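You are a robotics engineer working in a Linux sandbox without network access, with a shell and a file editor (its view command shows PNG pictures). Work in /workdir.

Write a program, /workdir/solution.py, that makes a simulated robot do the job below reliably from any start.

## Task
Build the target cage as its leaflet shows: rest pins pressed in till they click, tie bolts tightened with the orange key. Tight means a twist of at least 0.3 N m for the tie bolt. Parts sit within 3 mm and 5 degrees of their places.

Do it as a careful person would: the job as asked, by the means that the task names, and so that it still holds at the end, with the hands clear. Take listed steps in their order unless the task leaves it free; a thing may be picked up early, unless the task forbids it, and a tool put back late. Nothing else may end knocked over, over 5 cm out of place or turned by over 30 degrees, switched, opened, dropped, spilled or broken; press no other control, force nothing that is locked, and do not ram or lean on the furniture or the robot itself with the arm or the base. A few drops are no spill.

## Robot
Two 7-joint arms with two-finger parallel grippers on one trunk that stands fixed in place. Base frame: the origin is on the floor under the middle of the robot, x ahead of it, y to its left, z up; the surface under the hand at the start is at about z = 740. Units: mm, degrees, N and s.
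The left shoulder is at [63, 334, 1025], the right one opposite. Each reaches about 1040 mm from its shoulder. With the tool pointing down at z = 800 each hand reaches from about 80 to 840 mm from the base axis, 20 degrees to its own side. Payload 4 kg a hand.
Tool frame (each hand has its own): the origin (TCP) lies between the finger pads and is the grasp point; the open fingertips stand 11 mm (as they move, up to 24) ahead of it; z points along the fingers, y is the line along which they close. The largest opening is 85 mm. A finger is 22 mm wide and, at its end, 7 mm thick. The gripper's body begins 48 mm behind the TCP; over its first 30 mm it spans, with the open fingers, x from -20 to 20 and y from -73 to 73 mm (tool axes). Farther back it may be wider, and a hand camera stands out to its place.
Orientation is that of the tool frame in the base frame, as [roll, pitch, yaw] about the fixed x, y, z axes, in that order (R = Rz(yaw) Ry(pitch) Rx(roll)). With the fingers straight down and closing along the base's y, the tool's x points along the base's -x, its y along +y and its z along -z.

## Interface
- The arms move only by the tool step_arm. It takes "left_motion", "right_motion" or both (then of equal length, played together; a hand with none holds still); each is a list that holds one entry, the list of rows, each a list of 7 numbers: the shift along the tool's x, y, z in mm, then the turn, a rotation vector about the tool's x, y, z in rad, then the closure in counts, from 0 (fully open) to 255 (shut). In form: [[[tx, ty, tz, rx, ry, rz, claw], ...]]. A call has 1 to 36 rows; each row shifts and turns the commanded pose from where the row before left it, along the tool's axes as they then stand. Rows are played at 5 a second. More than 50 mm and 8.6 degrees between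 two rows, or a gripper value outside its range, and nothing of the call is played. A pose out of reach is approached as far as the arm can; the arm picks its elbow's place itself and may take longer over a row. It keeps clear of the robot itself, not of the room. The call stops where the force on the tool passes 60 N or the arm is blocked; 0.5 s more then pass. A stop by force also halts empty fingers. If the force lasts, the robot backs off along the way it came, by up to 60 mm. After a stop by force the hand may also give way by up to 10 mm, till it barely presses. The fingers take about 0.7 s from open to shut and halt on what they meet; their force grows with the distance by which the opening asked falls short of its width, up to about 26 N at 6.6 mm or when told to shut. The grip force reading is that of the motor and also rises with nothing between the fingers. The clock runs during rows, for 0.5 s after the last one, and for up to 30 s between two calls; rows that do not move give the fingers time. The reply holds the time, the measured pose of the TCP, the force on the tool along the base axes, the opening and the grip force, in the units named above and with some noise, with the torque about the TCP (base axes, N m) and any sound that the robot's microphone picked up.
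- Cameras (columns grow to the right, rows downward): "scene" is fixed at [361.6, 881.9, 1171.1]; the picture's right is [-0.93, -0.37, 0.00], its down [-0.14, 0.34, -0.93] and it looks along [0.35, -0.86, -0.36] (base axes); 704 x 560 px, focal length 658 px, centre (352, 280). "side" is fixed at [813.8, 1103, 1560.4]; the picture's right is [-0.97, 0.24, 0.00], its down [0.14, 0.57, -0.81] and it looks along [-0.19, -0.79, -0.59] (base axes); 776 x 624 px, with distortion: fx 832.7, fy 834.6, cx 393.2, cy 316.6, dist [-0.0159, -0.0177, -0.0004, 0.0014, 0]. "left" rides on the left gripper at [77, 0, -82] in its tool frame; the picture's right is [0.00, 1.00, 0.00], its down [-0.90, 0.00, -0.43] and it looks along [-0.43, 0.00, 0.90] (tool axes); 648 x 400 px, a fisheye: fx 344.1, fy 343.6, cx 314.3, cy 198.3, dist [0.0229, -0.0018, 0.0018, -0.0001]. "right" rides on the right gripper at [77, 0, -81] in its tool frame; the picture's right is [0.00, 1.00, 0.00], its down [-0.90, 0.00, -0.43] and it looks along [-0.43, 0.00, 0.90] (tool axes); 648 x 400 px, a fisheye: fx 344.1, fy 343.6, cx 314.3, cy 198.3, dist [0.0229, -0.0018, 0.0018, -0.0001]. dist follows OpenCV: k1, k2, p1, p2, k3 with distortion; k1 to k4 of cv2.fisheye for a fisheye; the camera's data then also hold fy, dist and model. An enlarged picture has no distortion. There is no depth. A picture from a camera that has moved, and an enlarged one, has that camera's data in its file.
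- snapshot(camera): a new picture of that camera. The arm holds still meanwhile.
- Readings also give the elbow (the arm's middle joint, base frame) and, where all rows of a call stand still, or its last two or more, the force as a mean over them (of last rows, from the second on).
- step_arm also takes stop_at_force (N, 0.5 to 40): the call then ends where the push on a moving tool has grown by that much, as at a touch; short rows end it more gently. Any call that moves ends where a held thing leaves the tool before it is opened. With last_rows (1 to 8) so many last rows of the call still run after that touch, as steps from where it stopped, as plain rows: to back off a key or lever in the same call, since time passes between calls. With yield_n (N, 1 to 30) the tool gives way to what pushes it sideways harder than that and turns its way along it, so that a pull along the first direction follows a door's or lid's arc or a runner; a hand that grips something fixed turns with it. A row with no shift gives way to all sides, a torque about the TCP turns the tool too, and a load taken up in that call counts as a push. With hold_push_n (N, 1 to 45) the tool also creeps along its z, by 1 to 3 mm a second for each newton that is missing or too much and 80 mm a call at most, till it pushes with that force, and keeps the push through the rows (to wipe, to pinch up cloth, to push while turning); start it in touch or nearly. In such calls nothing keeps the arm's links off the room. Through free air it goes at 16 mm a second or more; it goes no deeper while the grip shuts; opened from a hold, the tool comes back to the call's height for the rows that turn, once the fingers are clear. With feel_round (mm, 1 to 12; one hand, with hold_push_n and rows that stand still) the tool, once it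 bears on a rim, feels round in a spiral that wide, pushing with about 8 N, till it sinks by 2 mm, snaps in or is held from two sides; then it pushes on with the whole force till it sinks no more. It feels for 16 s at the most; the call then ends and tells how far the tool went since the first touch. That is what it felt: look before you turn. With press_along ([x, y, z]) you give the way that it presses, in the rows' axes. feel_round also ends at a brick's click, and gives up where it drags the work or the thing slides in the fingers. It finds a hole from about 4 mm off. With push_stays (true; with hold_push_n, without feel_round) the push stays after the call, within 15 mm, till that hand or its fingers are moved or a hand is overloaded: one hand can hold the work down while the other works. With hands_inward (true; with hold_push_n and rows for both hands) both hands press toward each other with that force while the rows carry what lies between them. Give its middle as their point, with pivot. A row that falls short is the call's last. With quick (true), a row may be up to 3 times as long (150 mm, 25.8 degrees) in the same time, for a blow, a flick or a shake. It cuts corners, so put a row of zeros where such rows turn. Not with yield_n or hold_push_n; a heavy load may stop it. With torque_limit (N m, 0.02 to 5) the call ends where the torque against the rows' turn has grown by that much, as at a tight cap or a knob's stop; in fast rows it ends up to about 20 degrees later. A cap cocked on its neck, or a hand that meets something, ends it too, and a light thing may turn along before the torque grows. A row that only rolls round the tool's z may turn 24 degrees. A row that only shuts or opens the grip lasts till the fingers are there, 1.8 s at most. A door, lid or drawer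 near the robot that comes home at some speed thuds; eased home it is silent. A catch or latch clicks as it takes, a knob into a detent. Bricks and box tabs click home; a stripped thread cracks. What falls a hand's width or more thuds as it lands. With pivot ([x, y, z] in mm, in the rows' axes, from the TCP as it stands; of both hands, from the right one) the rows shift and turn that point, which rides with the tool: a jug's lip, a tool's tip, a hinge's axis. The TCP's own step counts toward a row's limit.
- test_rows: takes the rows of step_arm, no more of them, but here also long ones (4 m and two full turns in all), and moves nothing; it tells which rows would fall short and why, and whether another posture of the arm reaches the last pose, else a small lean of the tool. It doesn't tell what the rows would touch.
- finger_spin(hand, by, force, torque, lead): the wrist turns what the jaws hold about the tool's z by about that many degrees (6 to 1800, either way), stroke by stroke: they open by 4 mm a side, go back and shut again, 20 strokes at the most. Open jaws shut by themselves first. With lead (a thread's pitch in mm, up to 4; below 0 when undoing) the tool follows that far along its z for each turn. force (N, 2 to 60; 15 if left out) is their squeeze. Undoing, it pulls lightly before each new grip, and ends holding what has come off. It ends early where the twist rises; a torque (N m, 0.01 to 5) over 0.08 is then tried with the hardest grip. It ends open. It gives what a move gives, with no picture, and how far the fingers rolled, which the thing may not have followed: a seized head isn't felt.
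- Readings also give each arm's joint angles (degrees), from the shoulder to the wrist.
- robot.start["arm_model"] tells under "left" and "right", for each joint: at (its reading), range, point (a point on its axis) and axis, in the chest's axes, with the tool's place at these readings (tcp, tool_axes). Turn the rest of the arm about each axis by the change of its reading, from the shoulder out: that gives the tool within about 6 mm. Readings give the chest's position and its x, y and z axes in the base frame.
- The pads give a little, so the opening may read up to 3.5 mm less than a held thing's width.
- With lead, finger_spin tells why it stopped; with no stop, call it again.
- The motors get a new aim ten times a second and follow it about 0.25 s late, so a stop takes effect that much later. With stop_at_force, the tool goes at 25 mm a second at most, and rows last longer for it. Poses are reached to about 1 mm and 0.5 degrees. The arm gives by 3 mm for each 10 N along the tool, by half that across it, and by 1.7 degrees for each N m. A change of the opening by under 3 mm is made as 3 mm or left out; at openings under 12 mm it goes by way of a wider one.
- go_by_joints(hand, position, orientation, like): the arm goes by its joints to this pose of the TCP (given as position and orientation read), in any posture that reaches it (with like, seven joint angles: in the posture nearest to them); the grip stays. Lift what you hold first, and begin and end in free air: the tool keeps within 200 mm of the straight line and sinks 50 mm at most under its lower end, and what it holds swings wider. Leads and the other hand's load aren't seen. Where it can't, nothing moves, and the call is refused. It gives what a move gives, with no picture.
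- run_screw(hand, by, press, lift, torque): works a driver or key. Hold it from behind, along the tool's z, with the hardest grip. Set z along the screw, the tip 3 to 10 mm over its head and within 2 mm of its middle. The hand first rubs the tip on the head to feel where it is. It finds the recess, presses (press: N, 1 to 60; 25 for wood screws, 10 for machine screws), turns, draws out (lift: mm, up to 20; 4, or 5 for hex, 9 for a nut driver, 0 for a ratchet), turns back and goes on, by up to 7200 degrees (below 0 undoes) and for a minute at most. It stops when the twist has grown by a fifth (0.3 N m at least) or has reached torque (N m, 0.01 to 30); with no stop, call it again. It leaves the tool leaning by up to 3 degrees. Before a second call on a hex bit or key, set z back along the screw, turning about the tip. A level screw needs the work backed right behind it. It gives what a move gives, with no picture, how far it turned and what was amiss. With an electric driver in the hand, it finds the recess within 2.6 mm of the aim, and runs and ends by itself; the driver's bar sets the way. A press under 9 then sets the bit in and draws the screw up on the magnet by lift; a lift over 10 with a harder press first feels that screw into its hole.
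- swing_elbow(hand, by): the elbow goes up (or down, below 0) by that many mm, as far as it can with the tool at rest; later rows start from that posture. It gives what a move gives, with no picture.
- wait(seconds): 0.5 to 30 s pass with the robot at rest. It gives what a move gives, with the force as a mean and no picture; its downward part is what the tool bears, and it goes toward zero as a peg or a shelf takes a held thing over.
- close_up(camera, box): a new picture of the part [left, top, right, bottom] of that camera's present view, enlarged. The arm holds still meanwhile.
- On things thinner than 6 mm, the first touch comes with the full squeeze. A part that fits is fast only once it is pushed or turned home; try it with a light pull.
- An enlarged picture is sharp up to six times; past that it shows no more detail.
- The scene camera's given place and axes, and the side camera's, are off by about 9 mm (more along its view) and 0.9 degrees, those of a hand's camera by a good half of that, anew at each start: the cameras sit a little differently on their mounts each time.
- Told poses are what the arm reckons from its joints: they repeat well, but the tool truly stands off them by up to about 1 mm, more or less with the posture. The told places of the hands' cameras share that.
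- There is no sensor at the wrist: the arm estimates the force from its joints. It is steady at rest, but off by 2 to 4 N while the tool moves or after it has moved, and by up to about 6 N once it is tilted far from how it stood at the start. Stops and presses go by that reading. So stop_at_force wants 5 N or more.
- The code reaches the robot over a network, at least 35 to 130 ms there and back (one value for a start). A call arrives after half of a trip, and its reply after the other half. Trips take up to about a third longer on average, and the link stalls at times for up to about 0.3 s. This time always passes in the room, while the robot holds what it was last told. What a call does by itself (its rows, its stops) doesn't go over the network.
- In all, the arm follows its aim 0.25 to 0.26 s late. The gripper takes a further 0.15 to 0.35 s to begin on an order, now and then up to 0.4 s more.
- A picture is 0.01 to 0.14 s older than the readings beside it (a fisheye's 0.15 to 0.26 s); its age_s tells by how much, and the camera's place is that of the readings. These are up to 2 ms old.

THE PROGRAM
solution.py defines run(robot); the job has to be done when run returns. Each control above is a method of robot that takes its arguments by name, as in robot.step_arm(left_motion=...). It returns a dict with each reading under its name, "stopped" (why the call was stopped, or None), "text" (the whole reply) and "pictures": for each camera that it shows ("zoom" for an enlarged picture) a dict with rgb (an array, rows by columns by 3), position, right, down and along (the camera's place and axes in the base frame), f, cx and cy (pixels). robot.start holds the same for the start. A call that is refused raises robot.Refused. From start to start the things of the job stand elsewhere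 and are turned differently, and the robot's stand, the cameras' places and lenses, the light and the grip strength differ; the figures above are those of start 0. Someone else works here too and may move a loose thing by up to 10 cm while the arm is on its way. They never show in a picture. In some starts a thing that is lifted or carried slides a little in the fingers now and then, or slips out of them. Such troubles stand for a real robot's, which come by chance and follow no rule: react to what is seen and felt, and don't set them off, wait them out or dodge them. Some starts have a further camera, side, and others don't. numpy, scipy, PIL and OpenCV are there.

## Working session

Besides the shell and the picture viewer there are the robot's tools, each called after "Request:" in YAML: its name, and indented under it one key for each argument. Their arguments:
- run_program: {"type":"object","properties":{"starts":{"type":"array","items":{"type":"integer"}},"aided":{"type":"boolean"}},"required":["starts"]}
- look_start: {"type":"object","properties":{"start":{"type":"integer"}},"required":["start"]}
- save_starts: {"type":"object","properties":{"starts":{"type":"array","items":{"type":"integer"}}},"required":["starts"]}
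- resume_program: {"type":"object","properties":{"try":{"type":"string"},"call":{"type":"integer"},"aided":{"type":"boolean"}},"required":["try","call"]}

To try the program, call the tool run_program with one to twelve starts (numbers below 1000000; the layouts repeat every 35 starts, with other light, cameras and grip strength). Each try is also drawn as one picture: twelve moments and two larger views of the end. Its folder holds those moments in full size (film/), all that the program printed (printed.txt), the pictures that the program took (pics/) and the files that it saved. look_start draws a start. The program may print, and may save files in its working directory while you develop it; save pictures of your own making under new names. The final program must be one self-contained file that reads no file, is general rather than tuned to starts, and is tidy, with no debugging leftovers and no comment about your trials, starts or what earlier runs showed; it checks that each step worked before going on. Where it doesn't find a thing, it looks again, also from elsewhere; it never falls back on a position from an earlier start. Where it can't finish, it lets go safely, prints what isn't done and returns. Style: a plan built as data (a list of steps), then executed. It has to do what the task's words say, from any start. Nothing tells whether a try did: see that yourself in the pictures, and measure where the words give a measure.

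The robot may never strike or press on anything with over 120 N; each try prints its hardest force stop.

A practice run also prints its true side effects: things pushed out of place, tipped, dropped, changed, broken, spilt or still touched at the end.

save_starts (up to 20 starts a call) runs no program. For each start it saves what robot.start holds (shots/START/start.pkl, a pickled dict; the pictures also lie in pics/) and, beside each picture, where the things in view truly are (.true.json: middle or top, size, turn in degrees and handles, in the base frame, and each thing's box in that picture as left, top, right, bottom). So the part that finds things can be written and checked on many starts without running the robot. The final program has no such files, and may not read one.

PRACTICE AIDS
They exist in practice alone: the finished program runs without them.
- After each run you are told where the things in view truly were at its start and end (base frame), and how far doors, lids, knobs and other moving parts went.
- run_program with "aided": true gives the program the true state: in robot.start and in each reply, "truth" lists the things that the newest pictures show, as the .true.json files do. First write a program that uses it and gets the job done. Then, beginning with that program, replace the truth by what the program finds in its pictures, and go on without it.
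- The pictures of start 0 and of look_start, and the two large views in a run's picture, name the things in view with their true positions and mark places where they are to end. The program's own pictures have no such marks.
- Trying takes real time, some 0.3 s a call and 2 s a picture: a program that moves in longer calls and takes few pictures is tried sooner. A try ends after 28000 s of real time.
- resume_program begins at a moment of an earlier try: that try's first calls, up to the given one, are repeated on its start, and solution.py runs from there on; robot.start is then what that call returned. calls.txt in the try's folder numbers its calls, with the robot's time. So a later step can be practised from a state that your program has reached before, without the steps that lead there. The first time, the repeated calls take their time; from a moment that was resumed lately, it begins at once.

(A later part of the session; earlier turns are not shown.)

Request:
run_program:
  starts: [0,2,5,10,12,13,17,24,26,28,33,34]

```text
start 0: the program crashed; ended at 27 s after 22 calls; force stops 0; side effects: none; picture: runs/014_start0/film.png
truly, at the start (base frame, mm): cage base plate middle [682.0, 91.0, 747.0], turned -93.0 degrees; hexagon post middle [519.0, 254.0, 770.0], turned 64.0 degrees; hexagon post middle [672.0, 238.0, 770.0], turned -144.0 degrees; hexagon post middle [497.0, 368.0, 770.0], turned 132.0 degrees; hexagon post middle [565.0, 256.0, 751.0], turned -15.0 degrees; hexagon post middle [754.0, 235.0, 751.0], turned 163.0 degrees; hexagon post middle [473.0, 304.0, 770.0], turned 91.0 degrees; hexagon post middle [884.0, 370.0, 770.0], turned -4.0 degrees; hexagon post middle [811.0, 442.0, 770.0], turned -180.0 degrees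; long cage bar middle [451.0, 137.0, 748.0], turned -102.0 degrees; short cage bar middle [583.0, 69.0, 748.0], turned -96.0 degrees; long cage bar middle [522.0, 128.0, 748.0], turned -95.0 degrees; short cage bar middle [591.0, 193.0, 748.0], turned -94.0 degrees; tie bolt middle [616.0, -59.0, 814.0], turned -89.0 degrees; tie bolt middle [618.0, -123.0, 814.0], turned -89.0 degrees; tie bolt middle [676.0, -57.0, 814.0], turned -89.0 degrees
truly, at the end (base frame, mm): cage base plate middle [682.0, 91.0, 747.0], turned -93.0 degrees; hexagon post middle [519.0, 254.0, 770.0], turned 64.0 degrees; hexagon post middle [672.0, 238.0, 770.0], turned -144.0 degrees; hexagon post middle [497.0, 368.0, 770.0], turned 132.0 degrees; hexagon post middle [565.0, 256.0, 751.0], turned -15.0 degrees; hexagon post middle [754.0, 235.0, 751.0], turned 163.0 degrees; hexagon post middle [473.0, 304.0, 770.0], turned 91.0 degrees; hexagon post middle [884.0, 370.0, 770.0], turned -4.0 degrees; hexagon post middle [811.0, 442.0, 770.0], turned -180.0 degrees; long cage bar middle [451.0, 137.0, 748.0], turned -102.0 degrees; short cage bar middle [583.0, 69.0, 748.0], turned -96.0 degrees; long cage bar middle [522.0, 128.0, 748.0], turned -95.0 degrees; short cage bar middle [591.0, 193.0, 748.0], turned -94.0 degrees; tie bolt middle [616.0, -59.0, 814.0], turned -89.0 degrees; tie bolt middle [618.0, -123.0, 814.0], turned -89.0 degrees; tie bolt middle [676.0, -57.0, 814.0], turned -89.0 degrees
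right 0.92 [684.4  88.5 752.9] 5.8
bad 0.0
bad 0.0
bad 0.0
bad 0.0
bad 0.0
Traceback (most recent call last):
  File "solution.py", line 967, in run
    corr,P,dbt=seat_camera(views,PLATE.shape,guesses,spread(30,30,.15,10))
               ~~~~~~~~~~~^^^^^^^^^^^^^^^^^^^^^^^^^^^^^^^^^^^^^^^^^^^^^^^^
  File "solution.py", line 542, in seat_camera
    thing, correction = guesses[0], np.zeros(6)
                        ~~~~~~~^^^
IndexError: list index out of range

start 2: the program crashed; ended at 30 s after 22 calls; force stops 0; side effects: none; picture: runs/014_start2/film.png
truly, at the start (base frame, mm): cage base plate middle [665.0, -17.0, 747.0], turned -87.0 degrees; hexagon post middle [859.0, 234.0, 770.0], turned 140.0 degrees; hexagon post middle [455.0, 84.0, 770.0], turned -98.0 degrees; hexagon post middle [452.0, 208.0, 770.0], turned 154.0 degrees; hexagon post middle [473.0, 153.0, 770.0], turned 38.0 degrees; hexagon post middle [630.0, 96.0, 760.0], turned 140.0 degrees; hexagon post middle [757.0, -76.0, 770.0], turned 70.0 degrees; hexagon post middle [553.0, 247.0, 770.0], turned -156.0 degrees; hexagon post middle [725.0, 146.0, 776.0], turned -90.0 degrees; long cage bar middle [450.0, -77.0, 748.0], turned -102.0 degrees; short cage bar middle [552.0, -91.0, 748.0], turned -90.0 degrees; long cage bar middle [510.0, -36.0, 748.0], turned -90.0 degrees; short cage bar middle [577.0, 29.0, 748.0], turned -90.0 degrees; tie bolt middle [686.0, -208.0, 814.0], turned -95.0 degrees; tie bolt middle [681.0, -271.0, 814.0], turned -95.0 degrees; tie bolt middle [746.0, -213.0, 814.0], turned -95.0 degrees
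truly, at the end (base frame, mm): cage base plate middle [665.0, -17.0, 747.0], turned -87.0 degrees; hexagon post middle [859.0, 234.0, 770.0], turned 140.0 degrees; hexagon post middle [455.0, 84.0, 770.0], turned -98.0 degrees; hexagon post middle [452.0, 208.0, 770.0], turned 154.0 degrees; hexagon post middle [473.0, 153.0, 770.0], turned 38.0 degrees; hexagon post middle [630.0, 96.0, 760.0], turned 140.0 degrees; hexagon post middle [757.0, -76.0, 770.0], turned 70.0 degrees; hexagon post middle [553.0, 247.0, 770.0], turned -156.0 degrees; hexagon post middle [725.0, 146.0, 776.0], turned -90.0 degrees; long cage bar middle [450.0, -77.0, 748.0], turned -102.0 degrees; short cage bar middle [552.0, -91.0, 748.0], turned -90.0 degrees; long cage bar middle [510.0, -36.0, 748.0], turned -90.0 degrees; short cage bar middle [577.0, 29.0, 748.0], turned -90.0 degrees; tie bolt middle [686.0, -208.0, 814.0], turned -95.0 degrees; tie bolt middle [681.0, -271.0, 814.0], turned -95.0 degrees; tie bolt middle [746.0, -213.0, 814.0], turned -95.0 degrees
right 0.97 [668.2 -21.4 752. ] 5.2
bad 0.0
bad 0.0
bad 0.0
bad 0.0
bad 0.0
Traceback (most recent call last):
  File "solution.py", line 967, in run
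    corr,P,dbt=seat_camera(views,PLATE.shape,guesses,spread(30,30,.15,10))
               ~~~~~~~~~~~^^^^^^^^^^^^^^^^^^^^^^^^^^^^^^^^^^^^^^^^^^^^^^^^
  File "solution.py", line 542, in seat_camera
    thing, correction = guesses[0], np.zeros(6)
                        ~~~~~~~^^^
IndexError: list index out of range

start 5: the program crashed; ended at 26 s after 22 calls; force stops 0; side effects: none; picture: runs/014_start5/film.png
truly, at the start (base frame, mm): cage base plate middle [693.0, 123.0, 747.0], turned -96.0 degrees; hexagon post middle [748.0, 397.0, 770.0], turned -140.0 degrees; hexagon post middle [438.0, -1.0, 770.0], turned 46.0 degrees; hexagon post middle [586.0, 243.0, 770.0], turned -110.0 degrees; hexagon post middle [449.0, 400.0, 770.0], turned 155.0 degrees; hexagon post middle [584.0, 401.0, 770.0], turned -96.0 degrees; hexagon post middle [494.0, -1.0, 770.0], turned 174.0 degrees; hexagon post middle [855.0, 385.0, 770.0], turned -99.0 degrees; hexagon post middle [746.0, 235.0, 759.0], turned -33.0 degrees; long cage bar middle [470.0, 124.0, 748.0], turned -91.0 degrees; short cage bar middle [593.0, 143.0, 748.0], turned 82.0 degrees; long cage bar middle [530.0, 127.0, 748.0], turned -82.0 degrees; short cage bar middle [450.0, 314.0, 748.0], turned 98.0 degrees; tie bolt middle [595.0, -70.0, 814.0], turned -87.0 degrees; tie bolt middle [598.0, -134.0, 814.0], turned -87.0 degrees; tie bolt middle [655.0, -67.0, 814.0], turned -87.0 degrees
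truly, at the end (base frame, mm): cage base plate middle [693.0, 123.0, 747.0], turned -96.0 degrees; hexagon post middle [748.0, 397.0, 770.0], turned -140.0 degrees; hexagon post middle [438.0, -1.0, 770.0], turned 46.0 degrees; hexagon post middle [586.0, 243.0, 770.0], turned -110.0 degrees; hexagon post middle [449.0, 400.0, 770.0], turned 155.0 degrees; hexagon post middle [584.0, 401.0, 770.0], turned -96.0 degrees; hexagon post middle [494.0, -1.0, 770.0], turned 174.0 degrees; hexagon post middle [855.0, 385.0, 770.0], turned -99.0 degrees; hexagon post middle [746.0, 235.0, 759.0], turned -33.0 degrees; long cage bar middle [470.0, 124.0, 748.0], turned -91.0 degrees; short cage bar middle [593.0, 143.0, 748.0], turned 82.0 degrees; long cage bar middle [530.0, 127.0, 748.0], turned -82.0 degrees; short cage bar middle [450.0, 314.0, 748.0], turned 98.0 degrees; tie bolt middle [595.0, -70.0, 814.0], turned -87.0 degrees; tie bolt middle [598.0, -134.0, 814.0], turned -87.0 degrees; tie bolt middle [655.0, -67.0, 814.0], turned -87.0 degrees
right 0.97 [692.  122.5 758.9] 6.0
bad 0.0
bad 0.0
bad 0.0
bad 0.0
bad 0.0
Traceback (most recent call last):
  File "solution.py", line 967, in run
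    corr,P,dbt=seat_camera(views,PLATE.shape,guesses,spread(30,30,.15,10))
               ~~~~~~~~~~~^^^^^^^^^^^^^^^^^^^^^^^^^^^^^^^^^^^^^^^^^^^^^^^^
  File "solution.py", line 542, in seat_camera
    thing, correction = guesses[0], np.zeros(6)
                        ~~~~~~~^^^
IndexError: list index out of range

start 10: the program crashed; ended at 31 s after 22 calls; force stops 0; side effects: none; picture: runs/014_start10/film.png
truly, at the start (base frame, mm): cage base plate middle [701.0, 122.0, 747.0], turned 178.0 degrees; hexagon post middle [526.0, 285.0, 770.0], turned -32.0 degrees; hexagon post middle [582.0, 352.0, 770.0], turned -98.0 degrees; hexagon post middle [538.0, 342.0, 770.0], turned 132.0 degrees; hexagon post middle [463.0, 104.0, 770.0], turned 173.0 degrees; hexagon post middle [838.0, 339.0, 770.0], turned 46.0 degrees; hexagon post middle [669.0, 210.0, 770.0], turned -27.0 degrees; hexagon post middle [691.0, 348.0, 770.0], turned -62.0 degrees; hexagon post middle [779.0, 206.0, 770.0], turned 95.0 degrees; long cage bar middle [511.0, 69.0, 748.0], turned -86.0 degrees; short cage bar middle [707.0, -9.0, 748.0], turned -63.0 degrees; long cage bar middle [568.0, 70.0, 748.0], turned -90.0 degrees; short cage bar middle [514.0, 212.0, 748.0], turned 151.0 degrees; tie bolt middle [698.0, -147.0, 814.0], turned -93.0 degrees; tie bolt middle [695.0, -210.0, 814.0], turned -93.0 degrees; tie bolt middle [758.0, -150.0, 814.0], turned -93.0 degrees
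truly, at the end (base frame, mm): cage base plate middle [701.0, 122.0, 747.0], turned 178.0 degrees; hexagon post middle [526.0, 285.0, 770.0], turned -32.0 degrees; hexagon post middle [582.0, 352.0, 770.0], turned -98.0 degrees; hexagon post middle [538.0, 342.0, 770.0], turned 132.0 degrees; hexagon post middle [463.0, 104.0, 770.0], turned 173.0 degrees; hexagon post middle [838.0, 339.0, 770.0], turned 46.0 degrees; hexagon post middle [669.0, 210.0, 770.0], turned -27.0 degrees; hexagon post middle [691.0, 348.0, 770.0], turned -62.0 degrees; hexagon post middle [779.0, 206.0, 770.0], turned 95.0 degrees; long cage bar middle [511.0, 69.0, 748.0], turned -86.0 degrees; short cage bar middle [707.0, -9.0, 748.0], turned -63.0 degrees; long cage bar middle [568.0, 70.0, 748.0], turned -90.0 degrees; short cage bar middle [514.0, 212.0, 748.0], turned 151.0 degrees; tie bolt middle [698.0, -147.0, 814.0], turned -93.0 degrees; tie bolt middle [695.0, -210.0, 814.0], turned -93.0 degrees; tie bolt middle [758.0, -150.0, 814.0], turned -93.0 degrees
left 0.92 [704.3 121.6 754.5] 10.3
bad 0.0
bad 0.0
bad 0.0
bad 0.0
bad 0.0
Traceback (most recent call last):
  File "solution.py", line 967, in run
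    corr,P,dbt=seat_camera(views,PLATE.shape,guesses,spread(30,30,.15,10))
               ~~~~~~~~~~~^^^^^^^^^^^^^^^^^^^^^^^^^^^^^^^^^^^^^^^^^^^^^^^^
  File "solution.py", line 542, in seat_camera
    thing, correction = guesses[0], np.zeros(6)
                        ~~~~~~~^^^
IndexError: list index out of range

start 12: the program crashed; ended at 30 s after 22 calls; force stops 0; side effects: none; picture: runs/014_start12/film.png
truly, at the start (base frame, mm): cage base plate middle [545.0, -524.0, 747.0], turned -136.0 degrees; hexagon post middle [485.0, -286.0, 770.0], turned 155.0 degrees; hexagon post middle [548.0, -212.0, 770.0], turned -17.0 degrees; hexagon post middle [461.0, -231.0, 770.0], turned 13.0 degrees; hexagon post middle [880.0, -423.0, 770.0], turned -111.0 degrees; hexagon post middle [675.0, -254.0, 770.0], turned -47.0 degrees; hexagon post middle [673.0, -447.0, 770.0], turned -135.0 degrees; hexagon post middle [728.0, -297.0, 770.0], turned 43.0 degrees; hexagon post middle [572.0, -171.0, 770.0], turned 168.0 degrees; long cage bar middle [346.0, -332.0, 748.0], turned -133.0 degrees; short cage bar middle [238.0, -451.0, 748.0], turned 42.0 degrees; long cage bar middle [404.0, -399.0, 748.0], turned -135.0 degrees; short cage bar middle [490.0, -388.0, 748.0], turned 35.0 degrees; tie bolt middle [380.0, -618.0, 814.0], turned -134.0 degrees; tie bolt middle [336.0, -665.0, 814.0], turned -134.0 degrees; tie bolt middle [423.0, -660.0, 814.0], turned -134.0 degrees
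truly, at the end (base frame, mm): cage base plate middle [545.0, -524.0, 747.0], turned -136.0 degrees; hexagon post middle [485.0, -286.0, 770.0], turned 155.0 degrees; hexagon post middle [548.0, -212.0, 770.0], turned -17.0 degrees; hexagon post middle [461.0, -231.0, 770.0], turned 13.0 degrees; hexagon post middle [880.0, -423.0, 770.0], turned -111.0 degrees; hexagon post middle [675.0, -254.0, 770.0], turned -47.0 degrees; hexagon post middle [673.0, -447.0, 770.0], turned -135.0 degrees; hexagon post middle [728.0, -297.0, 770.0], turned 43.0 degrees; hexagon post middle [572.0, -171.0, 770.0], turned 168.0 degrees; long cage bar middle [346.0, -332.0, 748.0], turned -133.0 degrees; short cage bar middle [238.0, -451.0, 748.0], turned 42.0 degrees; long cage bar middle [404.0, -399.0, 748.0], turned -135.0 degrees; short cage bar middle [490.0, -388.0, 748.0], turned 35.0 degrees; tie bolt middle [380.0, -618.0, 814.0], turned -134.0 degrees; tie bolt middle [336.0, -665.0, 814.0], turned -134.0 degrees; tie bolt middle [423.0, -660.0, 814.0], turned -134.0 degrees
right 0.98 [ 537.3 -518.8  752.1] 3.5
bad 0.0
bad 0.0
bad 0.0
bad 0.0
bad 0.0
Traceback (most recent call last):
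  File "solution.py", line 967, in run
    corr,P,dbt=seat_camera(views,PLATE.shape,guesses,spread(30,30,.15,10))
               ~~~~~~~~~~~^^^^^^^^^^^^^^^^^^^^^^^^^^^^^^^^^^^^^^^^^^^^^^^^
  File "solution.py", line 542, in seat_camera
    thing, correction = guesses[0], np.zeros(6)
                        ~~~~~~~^^^
IndexError: list index out of range

start 13: the program crashed; ended at 32 s after 22 calls; force stops 0; side effects: none; picture: runs/014_start13/film.png
truly, at the start (base frame, mm): cage base plate middle [701.0, 65.0, 747.0], turned 92.0 degrees; hexagon post middle [700.0, 197.0, 770.0], turned -4.0 degrees; hexagon post middle [446.0, 300.0, 770.0], turned 13.0 degrees; hexagon post middle [834.0, 347.0, 770.0], turned -156.0 degrees; hexagon post middle [518.0, 189.0, 770.0], turned 176.0 degrees; hexagon post middle [703.0, 351.0, 770.0], turned -175.0 degrees; hexagon post middle [493.0, 339.0, 770.0], turned 174.0 degrees; hexagon post middle [847.0, 297.0, 770.0], turned -14.0 degrees; hexagon post middle [628.0, 345.0, 770.0], turned 179.0 degrees; long cage bar middle [439.0, 149.0, 748.0], turned 82.0 degrees; short cage bar middle [573.0, 13.0, 748.0], turned -75.0 degrees; long cage bar middle [507.0, 66.0, 748.0], turned -94.0 degrees; short cage bar middle [574.0, 138.0, 748.0], turned -90.0 degrees; tie bolt middle [676.0, -104.0, 814.0], turned -86.0 degrees; tie bolt middle [680.0, -167.0, 814.0], turned -86.0 degrees; tie bolt middle [735.0, -100.0, 814.0], turned -86.0 degrees
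truly, at the end (base frame, mm): cage base plate middle [701.0, 65.0, 747.0], turned 92.0 degrees; hexagon post middle [700.0, 197.0, 770.0], turned -4.0 degrees; hexagon post middle [446.0, 300.0, 770.0], turned 13.0 degrees; hexagon post middle [834.0, 347.0, 770.0], turned -156.0 degrees; hexagon post middle [518.0, 189.0, 770.0], turned 176.0 degrees; hexagon post middle [703.0, 351.0, 770.0], turned -175.0 degrees; hexagon post middle [493.0, 339.0, 770.0], turned 174.0 degrees; hexagon post middle [847.0, 297.0, 770.0], turned -14.0 degrees; hexagon post middle [628.0, 345.0, 770.0], turned 179.0 degrees; long cage bar middle [439.0, 149.0, 748.0], turned 82.0 degrees; short cage bar middle [573.0, 13.0, 748.0], turned -75.0 degrees; long cage bar middle [507.0, 66.0, 748.0], turned -94.0 degrees; short cage bar middle [574.0, 138.0, 748.0], turned -90.0 degrees; tie bolt middle [676.0, -104.0, 814.0], turned -86.0 degrees; tie bolt middle [680.0, -167.0, 814.0], turned -86.0 degrees; tie bolt middle [735.0, -100.0, 814.0], turned -86.0 degrees
side 0.96 [700.3  68.1 754.1] 15.5
bad 0.0
bad 0.0
bad 0.0
bad 0.0
bad 0.0
Traceback (most recent call last):
  File "solution.py", line 967, in run
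    corr,P,dbt=seat_camera(views,PLATE.shape,guesses,spread(30,30,.15,10))
               ~~~~~~~~~~~^^^^^^^^^^^^^^^^^^^^^^^^^^^^^^^^^^^^^^^^^^^^^^^^
  File "solution.py", line 542, in seat_camera
    thing, correction = guesses[0], np.zeros(6)
                        ~~~~~~~^^^
IndexError: list index out of range

start 17: the program crashed; ended at 29 s after 22 calls; force stops 0; side effects: none; picture: runs/014_start17/film.png
truly, at the start (base frame, mm): cage base plate middle [678.0, 70.0, 747.0], turned -90.0 degrees; hexagon post middle [536.0, 353.0, 751.0], turned -147.0 degrees; hexagon post middle [777.0, 270.0, 759.0], turned -55.0 degrees; hexagon post middle [610.0, 348.0, 770.0], turned -174.0 degrees; hexagon post middle [499.0, 268.0, 770.0], turned 33.0 degrees; hexagon post middle [655.0, 354.0, 760.0], turned 42.0 degrees; hexagon post middle [761.0, -29.0, 770.0], turned -113.0 degrees; hexagon post middle [441.0, 319.0, 770.0], turned 18.0 degrees; hexagon post middle [829.0, 348.0, 770.0], turned -144.0 degrees; long cage bar middle [436.0, 115.0, 748.0], turned -78.0 degrees; short cage bar middle [584.0, -11.0, 748.0], turned -91.0 degrees; long cage bar middle [518.0, 68.0, 748.0], turned -89.0 degrees; short cage bar middle [588.0, 139.0, 748.0], turned -91.0 degrees; tie bolt middle [599.0, -131.0, 814.0], turned -89.0 degrees; tie bolt middle [601.0, -195.0, 814.0], turned -89.0 degrees; tie bolt middle [659.0, -129.0, 814.0], turned -89.0 degrees
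truly, at the end (base frame, mm): cage base plate middle [678.0, 70.0, 747.0], turned -90.0 degrees; hexagon post middle [536.0, 353.0, 751.0], turned -147.0 degrees; hexagon post middle [777.0, 270.0, 759.0], turned -55.0 degrees; hexagon post middle [610.0, 348.0, 770.0], turned -174.0 degrees; hexagon post middle [499.0, 268.0, 770.0], turned 33.0 degrees; hexagon post middle [655.0, 354.0, 760.0], turned 42.0 degrees; hexagon post middle [761.0, -29.0, 770.0], turned -113.0 degrees; hexagon post middle [441.0, 319.0, 770.0], turned 18.0 degrees; hexagon post middle [829.0, 348.0, 770.0], turned -144.0 degrees; long cage bar middle [436.0, 115.0, 748.0], turned -78.0 degrees; short cage bar middle [584.0, -11.0, 748.0], turned -91.0 degrees; long cage bar middle [518.0, 68.0, 748.0], turned -89.0 degrees; short cage bar middle [588.0, 139.0, 748.0], turned -91.0 degrees; tie bolt middle [599.0, -131.0, 814.0], turned -89.0 degrees; tie bolt middle [601.0, -195.0, 814.0], turned -89.0 degrees; tie bolt middle [659.0, -129.0, 814.0], turned -89.0 degrees
right 0.88 [674.5  65.2 751.9] 5.8
bad 0.0
bad 0.0
bad 0.0
bad 0.0
bad 0.0
Traceback (most recent call last):
  File "solution.py", line 967, in run
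    corr,P,dbt=seat_camera(views,PLATE.shape,guesses,spread(30,30,.15,10))
               ~~~~~~~~~~~^^^^^^^^^^^^^^^^^^^^^^^^^^^^^^^^^^^^^^^^^^^^^^^^
  File "solution.py", line 542, in seat_camera
    thing, correction = guesses[0], np.zeros(6)
                        ~~~~~~~^^^
IndexError: list index out of range

start 24: the program crashed; ended at 33 s after 22 calls; force stops 0; side effects: none; picture: runs/014_start24/film.png
truly, at the start (base frame, mm): cage base plate middle [711.0, 55.0, 747.0], turned -89.0 degrees; hexagon post middle [622.0, 187.0, 770.0], turned -6.0 degrees; hexagon post middle [690.0, 188.0, 770.0], turned -179.0 degrees; hexagon post middle [529.0, 335.0, 770.0], turned 134.0 degrees; hexagon post middle [846.0, 358.0, 770.0], turned 135.0 degrees; hexagon post middle [842.0, 258.0, 751.0], turned -72.0 degrees; hexagon post middle [817.0, -28.0, 770.0], turned 16.0 degrees; hexagon post middle [756.0, 180.0, 756.0], turned -1.0 degrees; hexagon post middle [684.0, 352.0, 751.0], turned -37.0 degrees; long cage bar middle [511.0, 44.0, 748.0], turned -91.0 degrees; short cage bar middle [626.0, 2.0, 748.0], turned -90.0 degrees; long cage bar middle [569.0, 23.0, 748.0], turned -81.0 degrees; short cage bar middle [504.0, 205.0, 748.0], turned 2.0 degrees; tie bolt middle [651.0, -121.0, 814.0], turned -87.0 degrees; tie bolt middle [655.0, -185.0, 814.0], turned -87.0 degrees; tie bolt middle [711.0, -117.0, 814.0], turned -87.0 degrees
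truly, at the end (base frame, mm): cage base plate middle [711.0, 55.0, 747.0], turned -89.0 degrees; hexagon post middle [622.0, 187.0, 770.0], turned -6.0 degrees; hexagon post middle [690.0, 188.0, 770.0], turned -179.0 degrees; hexagon post middle [529.0, 335.0, 770.0], turned 134.0 degrees; hexagon post middle [846.0, 358.0, 770.0], turned 135.0 degrees; hexagon post middle [842.0, 258.0, 751.0], turned -72.0 degrees; hexagon post middle [817.0, -28.0, 770.0], turned 16.0 degrees; hexagon post middle [756.0, 180.0, 756.0], turned -1.0 degrees; hexagon post middle [684.0, 352.0, 751.0], turned -37.0 degrees; long cage bar middle [511.0, 44.0, 748.0], turned -91.0 degrees; short cage bar middle [626.0, 2.0, 748.0], turned -90.0 degrees; long cage bar middle [569.0, 23.0, 748.0], turned -81.0 degrees; short cage bar middle [504.0, 205.0, 748.0], turned 2.0 degrees; tie bolt middle [651.0, -121.0, 814.0], turned -87.0 degrees; tie bolt middle [655.0, -185.0, 814.0], turned -87.0 degrees; tie bolt middle [711.0, -117.0, 814.0], turned -87.0 degrees
side 1.0 [722.7  62.9 754.2] 11.8
bad 0.0
bad 0.0
bad 0.0
bad 0.0
bad 0.0
Traceback (most recent call last):
  File "solution.py", line 967, in run
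    corr,P,dbt=seat_camera(views,PLATE.shape,guesses,spread(30,30,.15,10))
               ~~~~~~~~~~~^^^^^^^^^^^^^^^^^^^^^^^^^^^^^^^^^^^^^^^^^^^^^^^^
  File "solution.py", line 542, in seat_camera
    thing, correction = guesses[0], np.zeros(6)
                        ~~~~~~~^^^
IndexError: list index out of range

start 26: the program crashed; ended at 34 s after 22 calls; force stops 0; side effects: none; picture: runs/014_start26/film.png
truly, at the start (base frame, mm): cage base plate middle [718.0, 42.0, 747.0], turned -86.0 degrees; hexagon post middle [510.0, 201.0, 770.0], turned -173.0 degrees; hexagon post middle [480.0, -95.0, 770.0], turned 146.0 degrees; hexagon post middle [746.0, 174.0, 770.0], turned 3.0 degrees; hexagon post middle [810.0, 106.0, 770.0], turned 6.0 degrees; hexagon post middle [536.0, 346.0, 770.0], turned -103.0 degrees; hexagon post middle [687.0, 205.0, 770.0], turned -2.0 degrees; hexagon post middle [655.0, 205.0, 751.0], turned -179.0 degrees; hexagon post middle [547.0, 287.0, 770.0], turned 64.0 degrees; long cage bar middle [516.0, 65.0, 748.0], turned -83.0 degrees; short cage bar middle [623.0, 11.0, 748.0], turned -86.0 degrees; long cage bar middle [574.0, 89.0, 748.0], turned -87.0 degrees; short cage bar middle [626.0, 137.0, 748.0], turned -90.0 degrees; tie bolt middle [692.0, -127.0, 814.0], turned -87.0 degrees; tie bolt middle [695.0, -191.0, 814.0], turned -87.0 degrees; tie bolt middle [752.0, -125.0, 814.0], turned -87.0 degrees
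truly, at the end (base frame, mm): cage base plate middle [718.0, 42.0, 747.0], turned -86.0 degrees; hexagon post middle [510.0, 201.0, 770.0], turned -173.0 degrees; hexagon post middle [480.0, -95.0, 770.0], turned 146.0 degrees; hexagon post middle [746.0, 174.0, 770.0], turned 3.0 degrees; hexagon post middle [810.0, 106.0, 770.0], turned 6.0 degrees; hexagon post middle [536.0, 346.0, 770.0], turned -103.0 degrees; hexagon post middle [687.0, 205.0, 770.0], turned -2.0 degrees; hexagon post middle [655.0, 205.0, 751.0], turned -179.0 degrees; hexagon post middle [547.0, 287.0, 770.0], turned 64.0 degrees; long cage bar middle [516.0, 65.0, 748.0], turned -83.0 degrees; short cage bar middle [623.0, 11.0, 748.0], turned -86.0 degrees; long cage bar middle [574.0, 89.0, 748.0], turned -87.0 degrees; short cage bar middle [626.0, 137.0, 748.0], turned -90.0 degrees; tie bolt middle [692.0, -127.0, 814.0], turned -87.0 degrees; tie bolt middle [695.0, -191.0, 814.0], turned -87.0 degrees; tie bolt middle [752.0, -125.0, 814.0], turned -87.0 degrees
side 0.93 [718.7  32.6 749. ] 14.6
bad 0.0
bad 0.0
bad 0.0
bad 0.0
bad 0.0
Traceback (most recent call last):
  File "solution.py", line 967, in run
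    corr,P,dbt=seat_camera(views,PLATE.shape,guesses,spread(30,30,.15,10))
               ~~~~~~~~~~~^^^^^^^^^^^^^^^^^^^^^^^^^^^^^^^^^^^^^^^^^^^^^^^^
  File "solution.py", line 542, in seat_camera
    thing, correction = guesses[0], np.zeros(6)
                        ~~~~~~~^^^
IndexError: list index out of range

start 28: the program crashed; ended at 29 s after 22 calls; force stops 0; side effects: none; picture: runs/014_start28/film.png
truly, at the start (base frame, mm): cage base plate middle [693.0, 7.0, 747.0], turned -81.0 degrees; hexagon post middle [609.0, 303.0, 770.0], turned 12.0 degrees; hexagon post middle [684.0, 303.0, 760.0], turned -18.0 degrees; hexagon post middle [488.0, 147.0, 770.0], turned 4.0 degrees; hexagon post middle [485.0, 277.0, 770.0], turned -23.0 degrees; hexagon post middle [736.0, 150.0, 770.0], turned 129.0 degrees; hexagon post middle [828.0, 338.0, 770.0], turned 9.0 degrees; hexagon post middle [725.0, 254.0, 776.0], turned -90.0 degrees; hexagon post middle [649.0, 146.0, 770.0], turned 107.0 degrees; long cage bar middle [473.0, -38.0, 748.0], turned -91.0 degrees; short cage bar middle [580.0, -52.0, 748.0], turned 88.0 degrees; long cage bar middle [518.0, 20.0, 748.0], turned -90.0 degrees; short cage bar middle [579.0, 94.0, 748.0], turned -75.0 degrees; tie bolt middle [690.0, -164.0, 814.0], turned -89.0 degrees; tie bolt middle [691.0, -228.0, 814.0], turned -89.0 degrees; tie bolt middle [750.0, -162.0, 814.0], turned -89.0 degrees
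truly, at the end (base frame, mm): cage base plate middle [693.0, 7.0, 747.0], turned -81.0 degrees; hexagon post middle [609.0, 303.0, 770.0], turned 12.0 degrees; hexagon post middle [684.0, 303.0, 760.0], turned -18.0 degrees; hexagon post middle [488.0, 147.0, 770.0], turned 4.0 degrees; hexagon post middle [485.0, 277.0, 770.0], turned -23.0 degrees; hexagon post middle [736.0, 150.0, 770.0], turned 129.0 degrees; hexagon post middle [828.0, 338.0, 770.0], turned 9.0 degrees; hexagon post middle [725.0, 254.0, 776.0], turned -90.0 degrees; hexagon post middle [649.0, 146.0, 770.0], turned 107.0 degrees; long cage bar middle [473.0, -38.0, 748.0], turned -91.0 degrees; short cage bar middle [580.0, -52.0, 748.0], turned 88.0 degrees; long cage bar middle [518.0, 20.0, 748.0], turned -90.0 degrees; short cage bar middle [579.0, 94.0, 748.0], turned -75.0 degrees; tie bolt middle [690.0, -164.0, 814.0], turned -89.0 degrees; tie bolt middle [691.0, -228.0, 814.0], turned -89.0 degrees; tie bolt middle [750.0, -162.0, 814.0], turned -89.0 degrees
right 0.94 [695.3   6.  751. ] 4.5
bad 0.0
bad 0.0
bad 0.0
bad 0.0
bad 0.0
Traceback (most recent call last):
  File "solution.py", line 967, in run
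    corr,P,dbt=seat_camera(views,PLATE.shape,guesses,spread(30,30,.15,10))
               ~~~~~~~~~~~^^^^^^^^^^^^^^^^^^^^^^^^^^^^^^^^^^^^^^^^^^^^^^^^
  File "solution.py", line 542, in seat_camera
    thing, correction = guesses[0], np.zeros(6)
                        ~~~~~~~^^^
IndexError: list index out of range

start 33: the program crashed; ended at 27 s after 22 calls; force stops 0; side effects: none; picture: runs/014_start33/film.png
truly, at the start (base frame, mm): cage base plate middle [638.0, 102.0, 747.0], turned -86.0 degrees; hexagon post middle [446.0, 332.0, 770.0], turned -36.0 degrees; hexagon post middle [501.0, 296.0, 776.0], turned -90.0 degrees; hexagon post middle [733.0, 381.0, 770.0], turned 156.0 degrees; hexagon post middle [559.0, 296.0, 776.0], turned -90.0 degrees; hexagon post middle [386.0, 325.0, 770.0], turned 102.0 degrees; hexagon post middle [586.0, 399.0, 770.0], turned 70.0 degrees; hexagon post middle [655.0, 239.0, 751.0], turned 173.0 degrees; hexagon post middle [408.0, 384.0, 770.0], turned 75.0 degrees; long cage bar middle [384.0, -67.0, 748.0], turned 101.0 degrees; short cage bar middle [511.0, 72.0, 748.0], turned -84.0 degrees; long cage bar middle [459.0, 113.0, 748.0], turned 90.0 degrees; short cage bar middle [518.0, 208.0, 748.0], turned -90.0 degrees; tie bolt middle [646.0, -68.0, 814.0], turned -89.0 degrees; tie bolt middle [647.0, -132.0, 814.0], turned -89.0 degrees; tie bolt middle [706.0, -67.0, 814.0], turned -89.0 degrees
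truly, at the end (base frame, mm): cage base plate middle [638.0, 102.0, 747.0], turned -86.0 degrees; hexagon post middle [446.0, 332.0, 770.0], turned -36.0 degrees; hexagon post middle [501.0, 296.0, 776.0], turned -90.0 degrees; hexagon post middle [733.0, 381.0, 770.0], turned 156.0 degrees; hexagon post middle [559.0, 296.0, 776.0], turned -90.0 degrees; hexagon post middle [386.0, 325.0, 770.0], turned 102.0 degrees; hexagon post middle [586.0, 399.0, 770.0], turned 70.0 degrees; hexagon post middle [655.0, 239.0, 751.0], turned 173.0 degrees; hexagon post middle [408.0, 384.0, 770.0], turned 75.0 degrees; long cage bar middle [384.0, -67.0, 748.0], turned 101.0 degrees; short cage bar middle [511.0, 72.0, 748.0], turned -84.0 degrees; long cage bar middle [459.0, 113.0, 748.0], turned 90.0 degrees; short cage bar middle [518.0, 208.0, 748.0], turned -90.0 degrees; tie bolt middle [646.0, -68.0, 814.0], turned -89.0 degrees; tie bolt middle [647.0, -132.0, 814.0], turned -89.0 degrees; tie bolt middle [706.0, -67.0, 814.0], turned -89.0 degrees
right 0.78 [634.7  98.9 751.4] 6.1
bad 0.0
bad 0.0
bad 0.0
bad 0.0
bad 0.0
Traceback (most recent call last):
  File "solution.py", line 967, in run
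    corr,P,dbt=seat_camera(views,PLATE.shape,guesses,spread(30,30,.15,10))
               ~~~~~~~~~~~^^^^^^^^^^^^^^^^^^^^^^^^^^^^^^^^^^^^^^^^^^^^^^^^
  File "solution.py", line 542, in seat_camera
    thing, correction = guesses[0], np.zeros(6)
                        ~~~~~~~^^^
IndexError: list index out of range

start 34: the program crashed; ended at 32 s after 22 calls; force stops 0; side effects: none; picture: runs/014_start34/film.png
truly, at the start (base frame, mm): cage base plate middle [561.0, -470.0, 747.0], turned -131.0 degrees; hexagon post middle [717.0, -218.0, 770.0], turned -44.0 degrees; hexagon post middle [663.0, -179.0, 770.0], turned 60.0 degrees; hexagon post middle [537.0, -269.0, 751.0], turned -53.0 degrees; hexagon post middle [622.0, -140.0, 770.0], turned 66.0 degrees; hexagon post middle [714.0, -425.0, 770.0], turned 94.0 degrees; hexagon post middle [520.0, -193.0, 770.0], turned -72.0 degrees; hexagon post middle [754.0, -398.0, 770.0], turned 113.0 degrees; hexagon post middle [889.0, -413.0, 770.0], turned 33.0 degrees; long cage bar middle [421.0, -294.0, 748.0], turned 32.0 degrees; short cage bar middle [444.0, -441.0, 748.0], turned -135.0 degrees; long cage bar middle [444.0, -368.0, 748.0], turned -137.0 degrees; short cage bar middle [542.0, -346.0, 748.0], turned -134.0 degrees; tie bolt middle [442.0, -595.0, 814.0], turned -124.0 degrees; tie bolt middle [406.0, -648.0, 814.0], turned -124.0 degrees; tie bolt middle [492.0, -628.0, 814.0], turned -124.0 degrees
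truly, at the end (base frame, mm): cage base plate middle [561.0, -470.0, 747.0], turned -131.0 degrees; hexagon post middle [717.0, -218.0, 770.0], turned -44.0 degrees; hexagon post middle [663.0, -179.0, 770.0], turned 60.0 degrees; hexagon post middle [537.0, -269.0, 751.0], turned -53.0 degrees; hexagon post middle [622.0, -140.0, 770.0], turned 66.0 degrees; hexagon post middle [714.0, -425.0, 770.0], turned 94.0 degrees; hexagon post middle [520.0, -193.0, 770.0], turned -72.0 degrees; hexagon post middle [754.0, -398.0, 770.0], turned 113.0 degrees; hexagon post middle [889.0, -413.0, 770.0], turned 33.0 degrees; long cage bar middle [421.0, -294.0, 748.0], turned 32.0 degrees; short cage bar middle [444.0, -441.0, 748.0], turned -135.0 degrees; long cage bar middle [444.0, -368.0, 748.0], turned -137.0 degrees; short cage bar middle [542.0, -346.0, 748.0], turned -134.0 degrees; tie bolt middle [442.0, -595.0, 814.0], turned -124.0 degrees; tie bolt middle [406.0, -648.0, 814.0], turned -124.0 degrees; tie bolt middle [492.0, -628.0, 814.0], turned -124.0 degrees
right 0.82 [ 558.9 -470.3  749.3] 5.4
bad 0.0
bad 0.0
bad 0.0
bad 0.0
bad 0.0
Traceback (most recent call last):
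  File "solution.py", line 967, in run
    corr,P,dbt=seat_camera(views,PLATE.shape,guesses,spread(30,30,.15,10))
               ~~~~~~~~~~~^^^^^^^^^^^^^^^^^^^^^^^^^^^^^^^^^^^^^^^^^^^^^^^^
  File "solution.py", line 542, in seat_camera
    thing, correction = guesses[0], np.zeros(6)
                        ~~~~~~~^^^
IndexError: list index out of range
```

```bash
cd /workdir; ls runs/014_start0/pics | head -30 | tr '\n' ' '; cat runs/014_start0/pics/$(ls runs/014_start0/pics | grep zoom | grep json | head -1); echo; cat runs/014_start0/pics/$(ls runs/014_start0/pics | grep right | grep json | tail -1); ls -la --time-style=full-iso runs/014_start*/printed.txt | awk '{print $7,$9}' | tr '\n' ' '
```

```text
000_left.json 000_left.png 000_right.json 000_right.png 000_scene.json 000_scene.png 000_side.json 000_side.png 007_zoom.json 007_zoom.png 008_right.json 008_right.png 011_zoom.json 011_zoom.png 012_right.json 012_right.png 016_zoom.json 016_zoom.png 017_right.json 017_right.png 020_zoom.json 020_zoom.png 021_right.json 021_right.png 025_zoom.json 025_zoom.png 026_right.json 026_right.png {"position": [642.8, 91.5, 1050.9], "right": [-0.0976, -0.9953, -0.0027], "down": [-0.9952, 0.0976, 0.0059], "along": [-0.0056, 0.0032, -1.0], "f": 694.3, "cx": 319.3, "cy": 437.2, "age_s": 0.198}
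{"position": [643.2, 84.4, 1051.5], "right": [0.0761, -0.9971, 0.0003], "down": [-0.9971, -0.0761, 0.0095], "along": [-0.0094, -0.001, -1.0], "f": 344.1, "cx": 314.3, "cy": 198.3, "fy": 343.6, "dist": [0.0229, -0.0018, 0.0018, -0.0001], "model": "fisheye", "age_s": 0.202}21:49:28.241858494 runs/014_start0/printed.txt 21:50:38.025861437 runs/014_start10/printed.txt 21:49:56.613859690 runs/014_start12/printed.txt 21:50:37.205861402 runs/014_start13/printed.txt 21:49:28.301858496 runs/014_start17/printed.txt 21:50:02.165859925 runs/014_start2/printed.txt 21:49:39.837858983 runs/014_start24/printed.txt 21:50:42.297861617 runs/014_start26/printed.txt 21:50:00.081859837 runs/014_start28/printed.txt 21:50:29.281861068 runs/014_start33/printed.txt 21:50:01.457859895 runs/014_start34/printed.txt 21:49:28.377858499 runs/014_start5/printed.txt 
```

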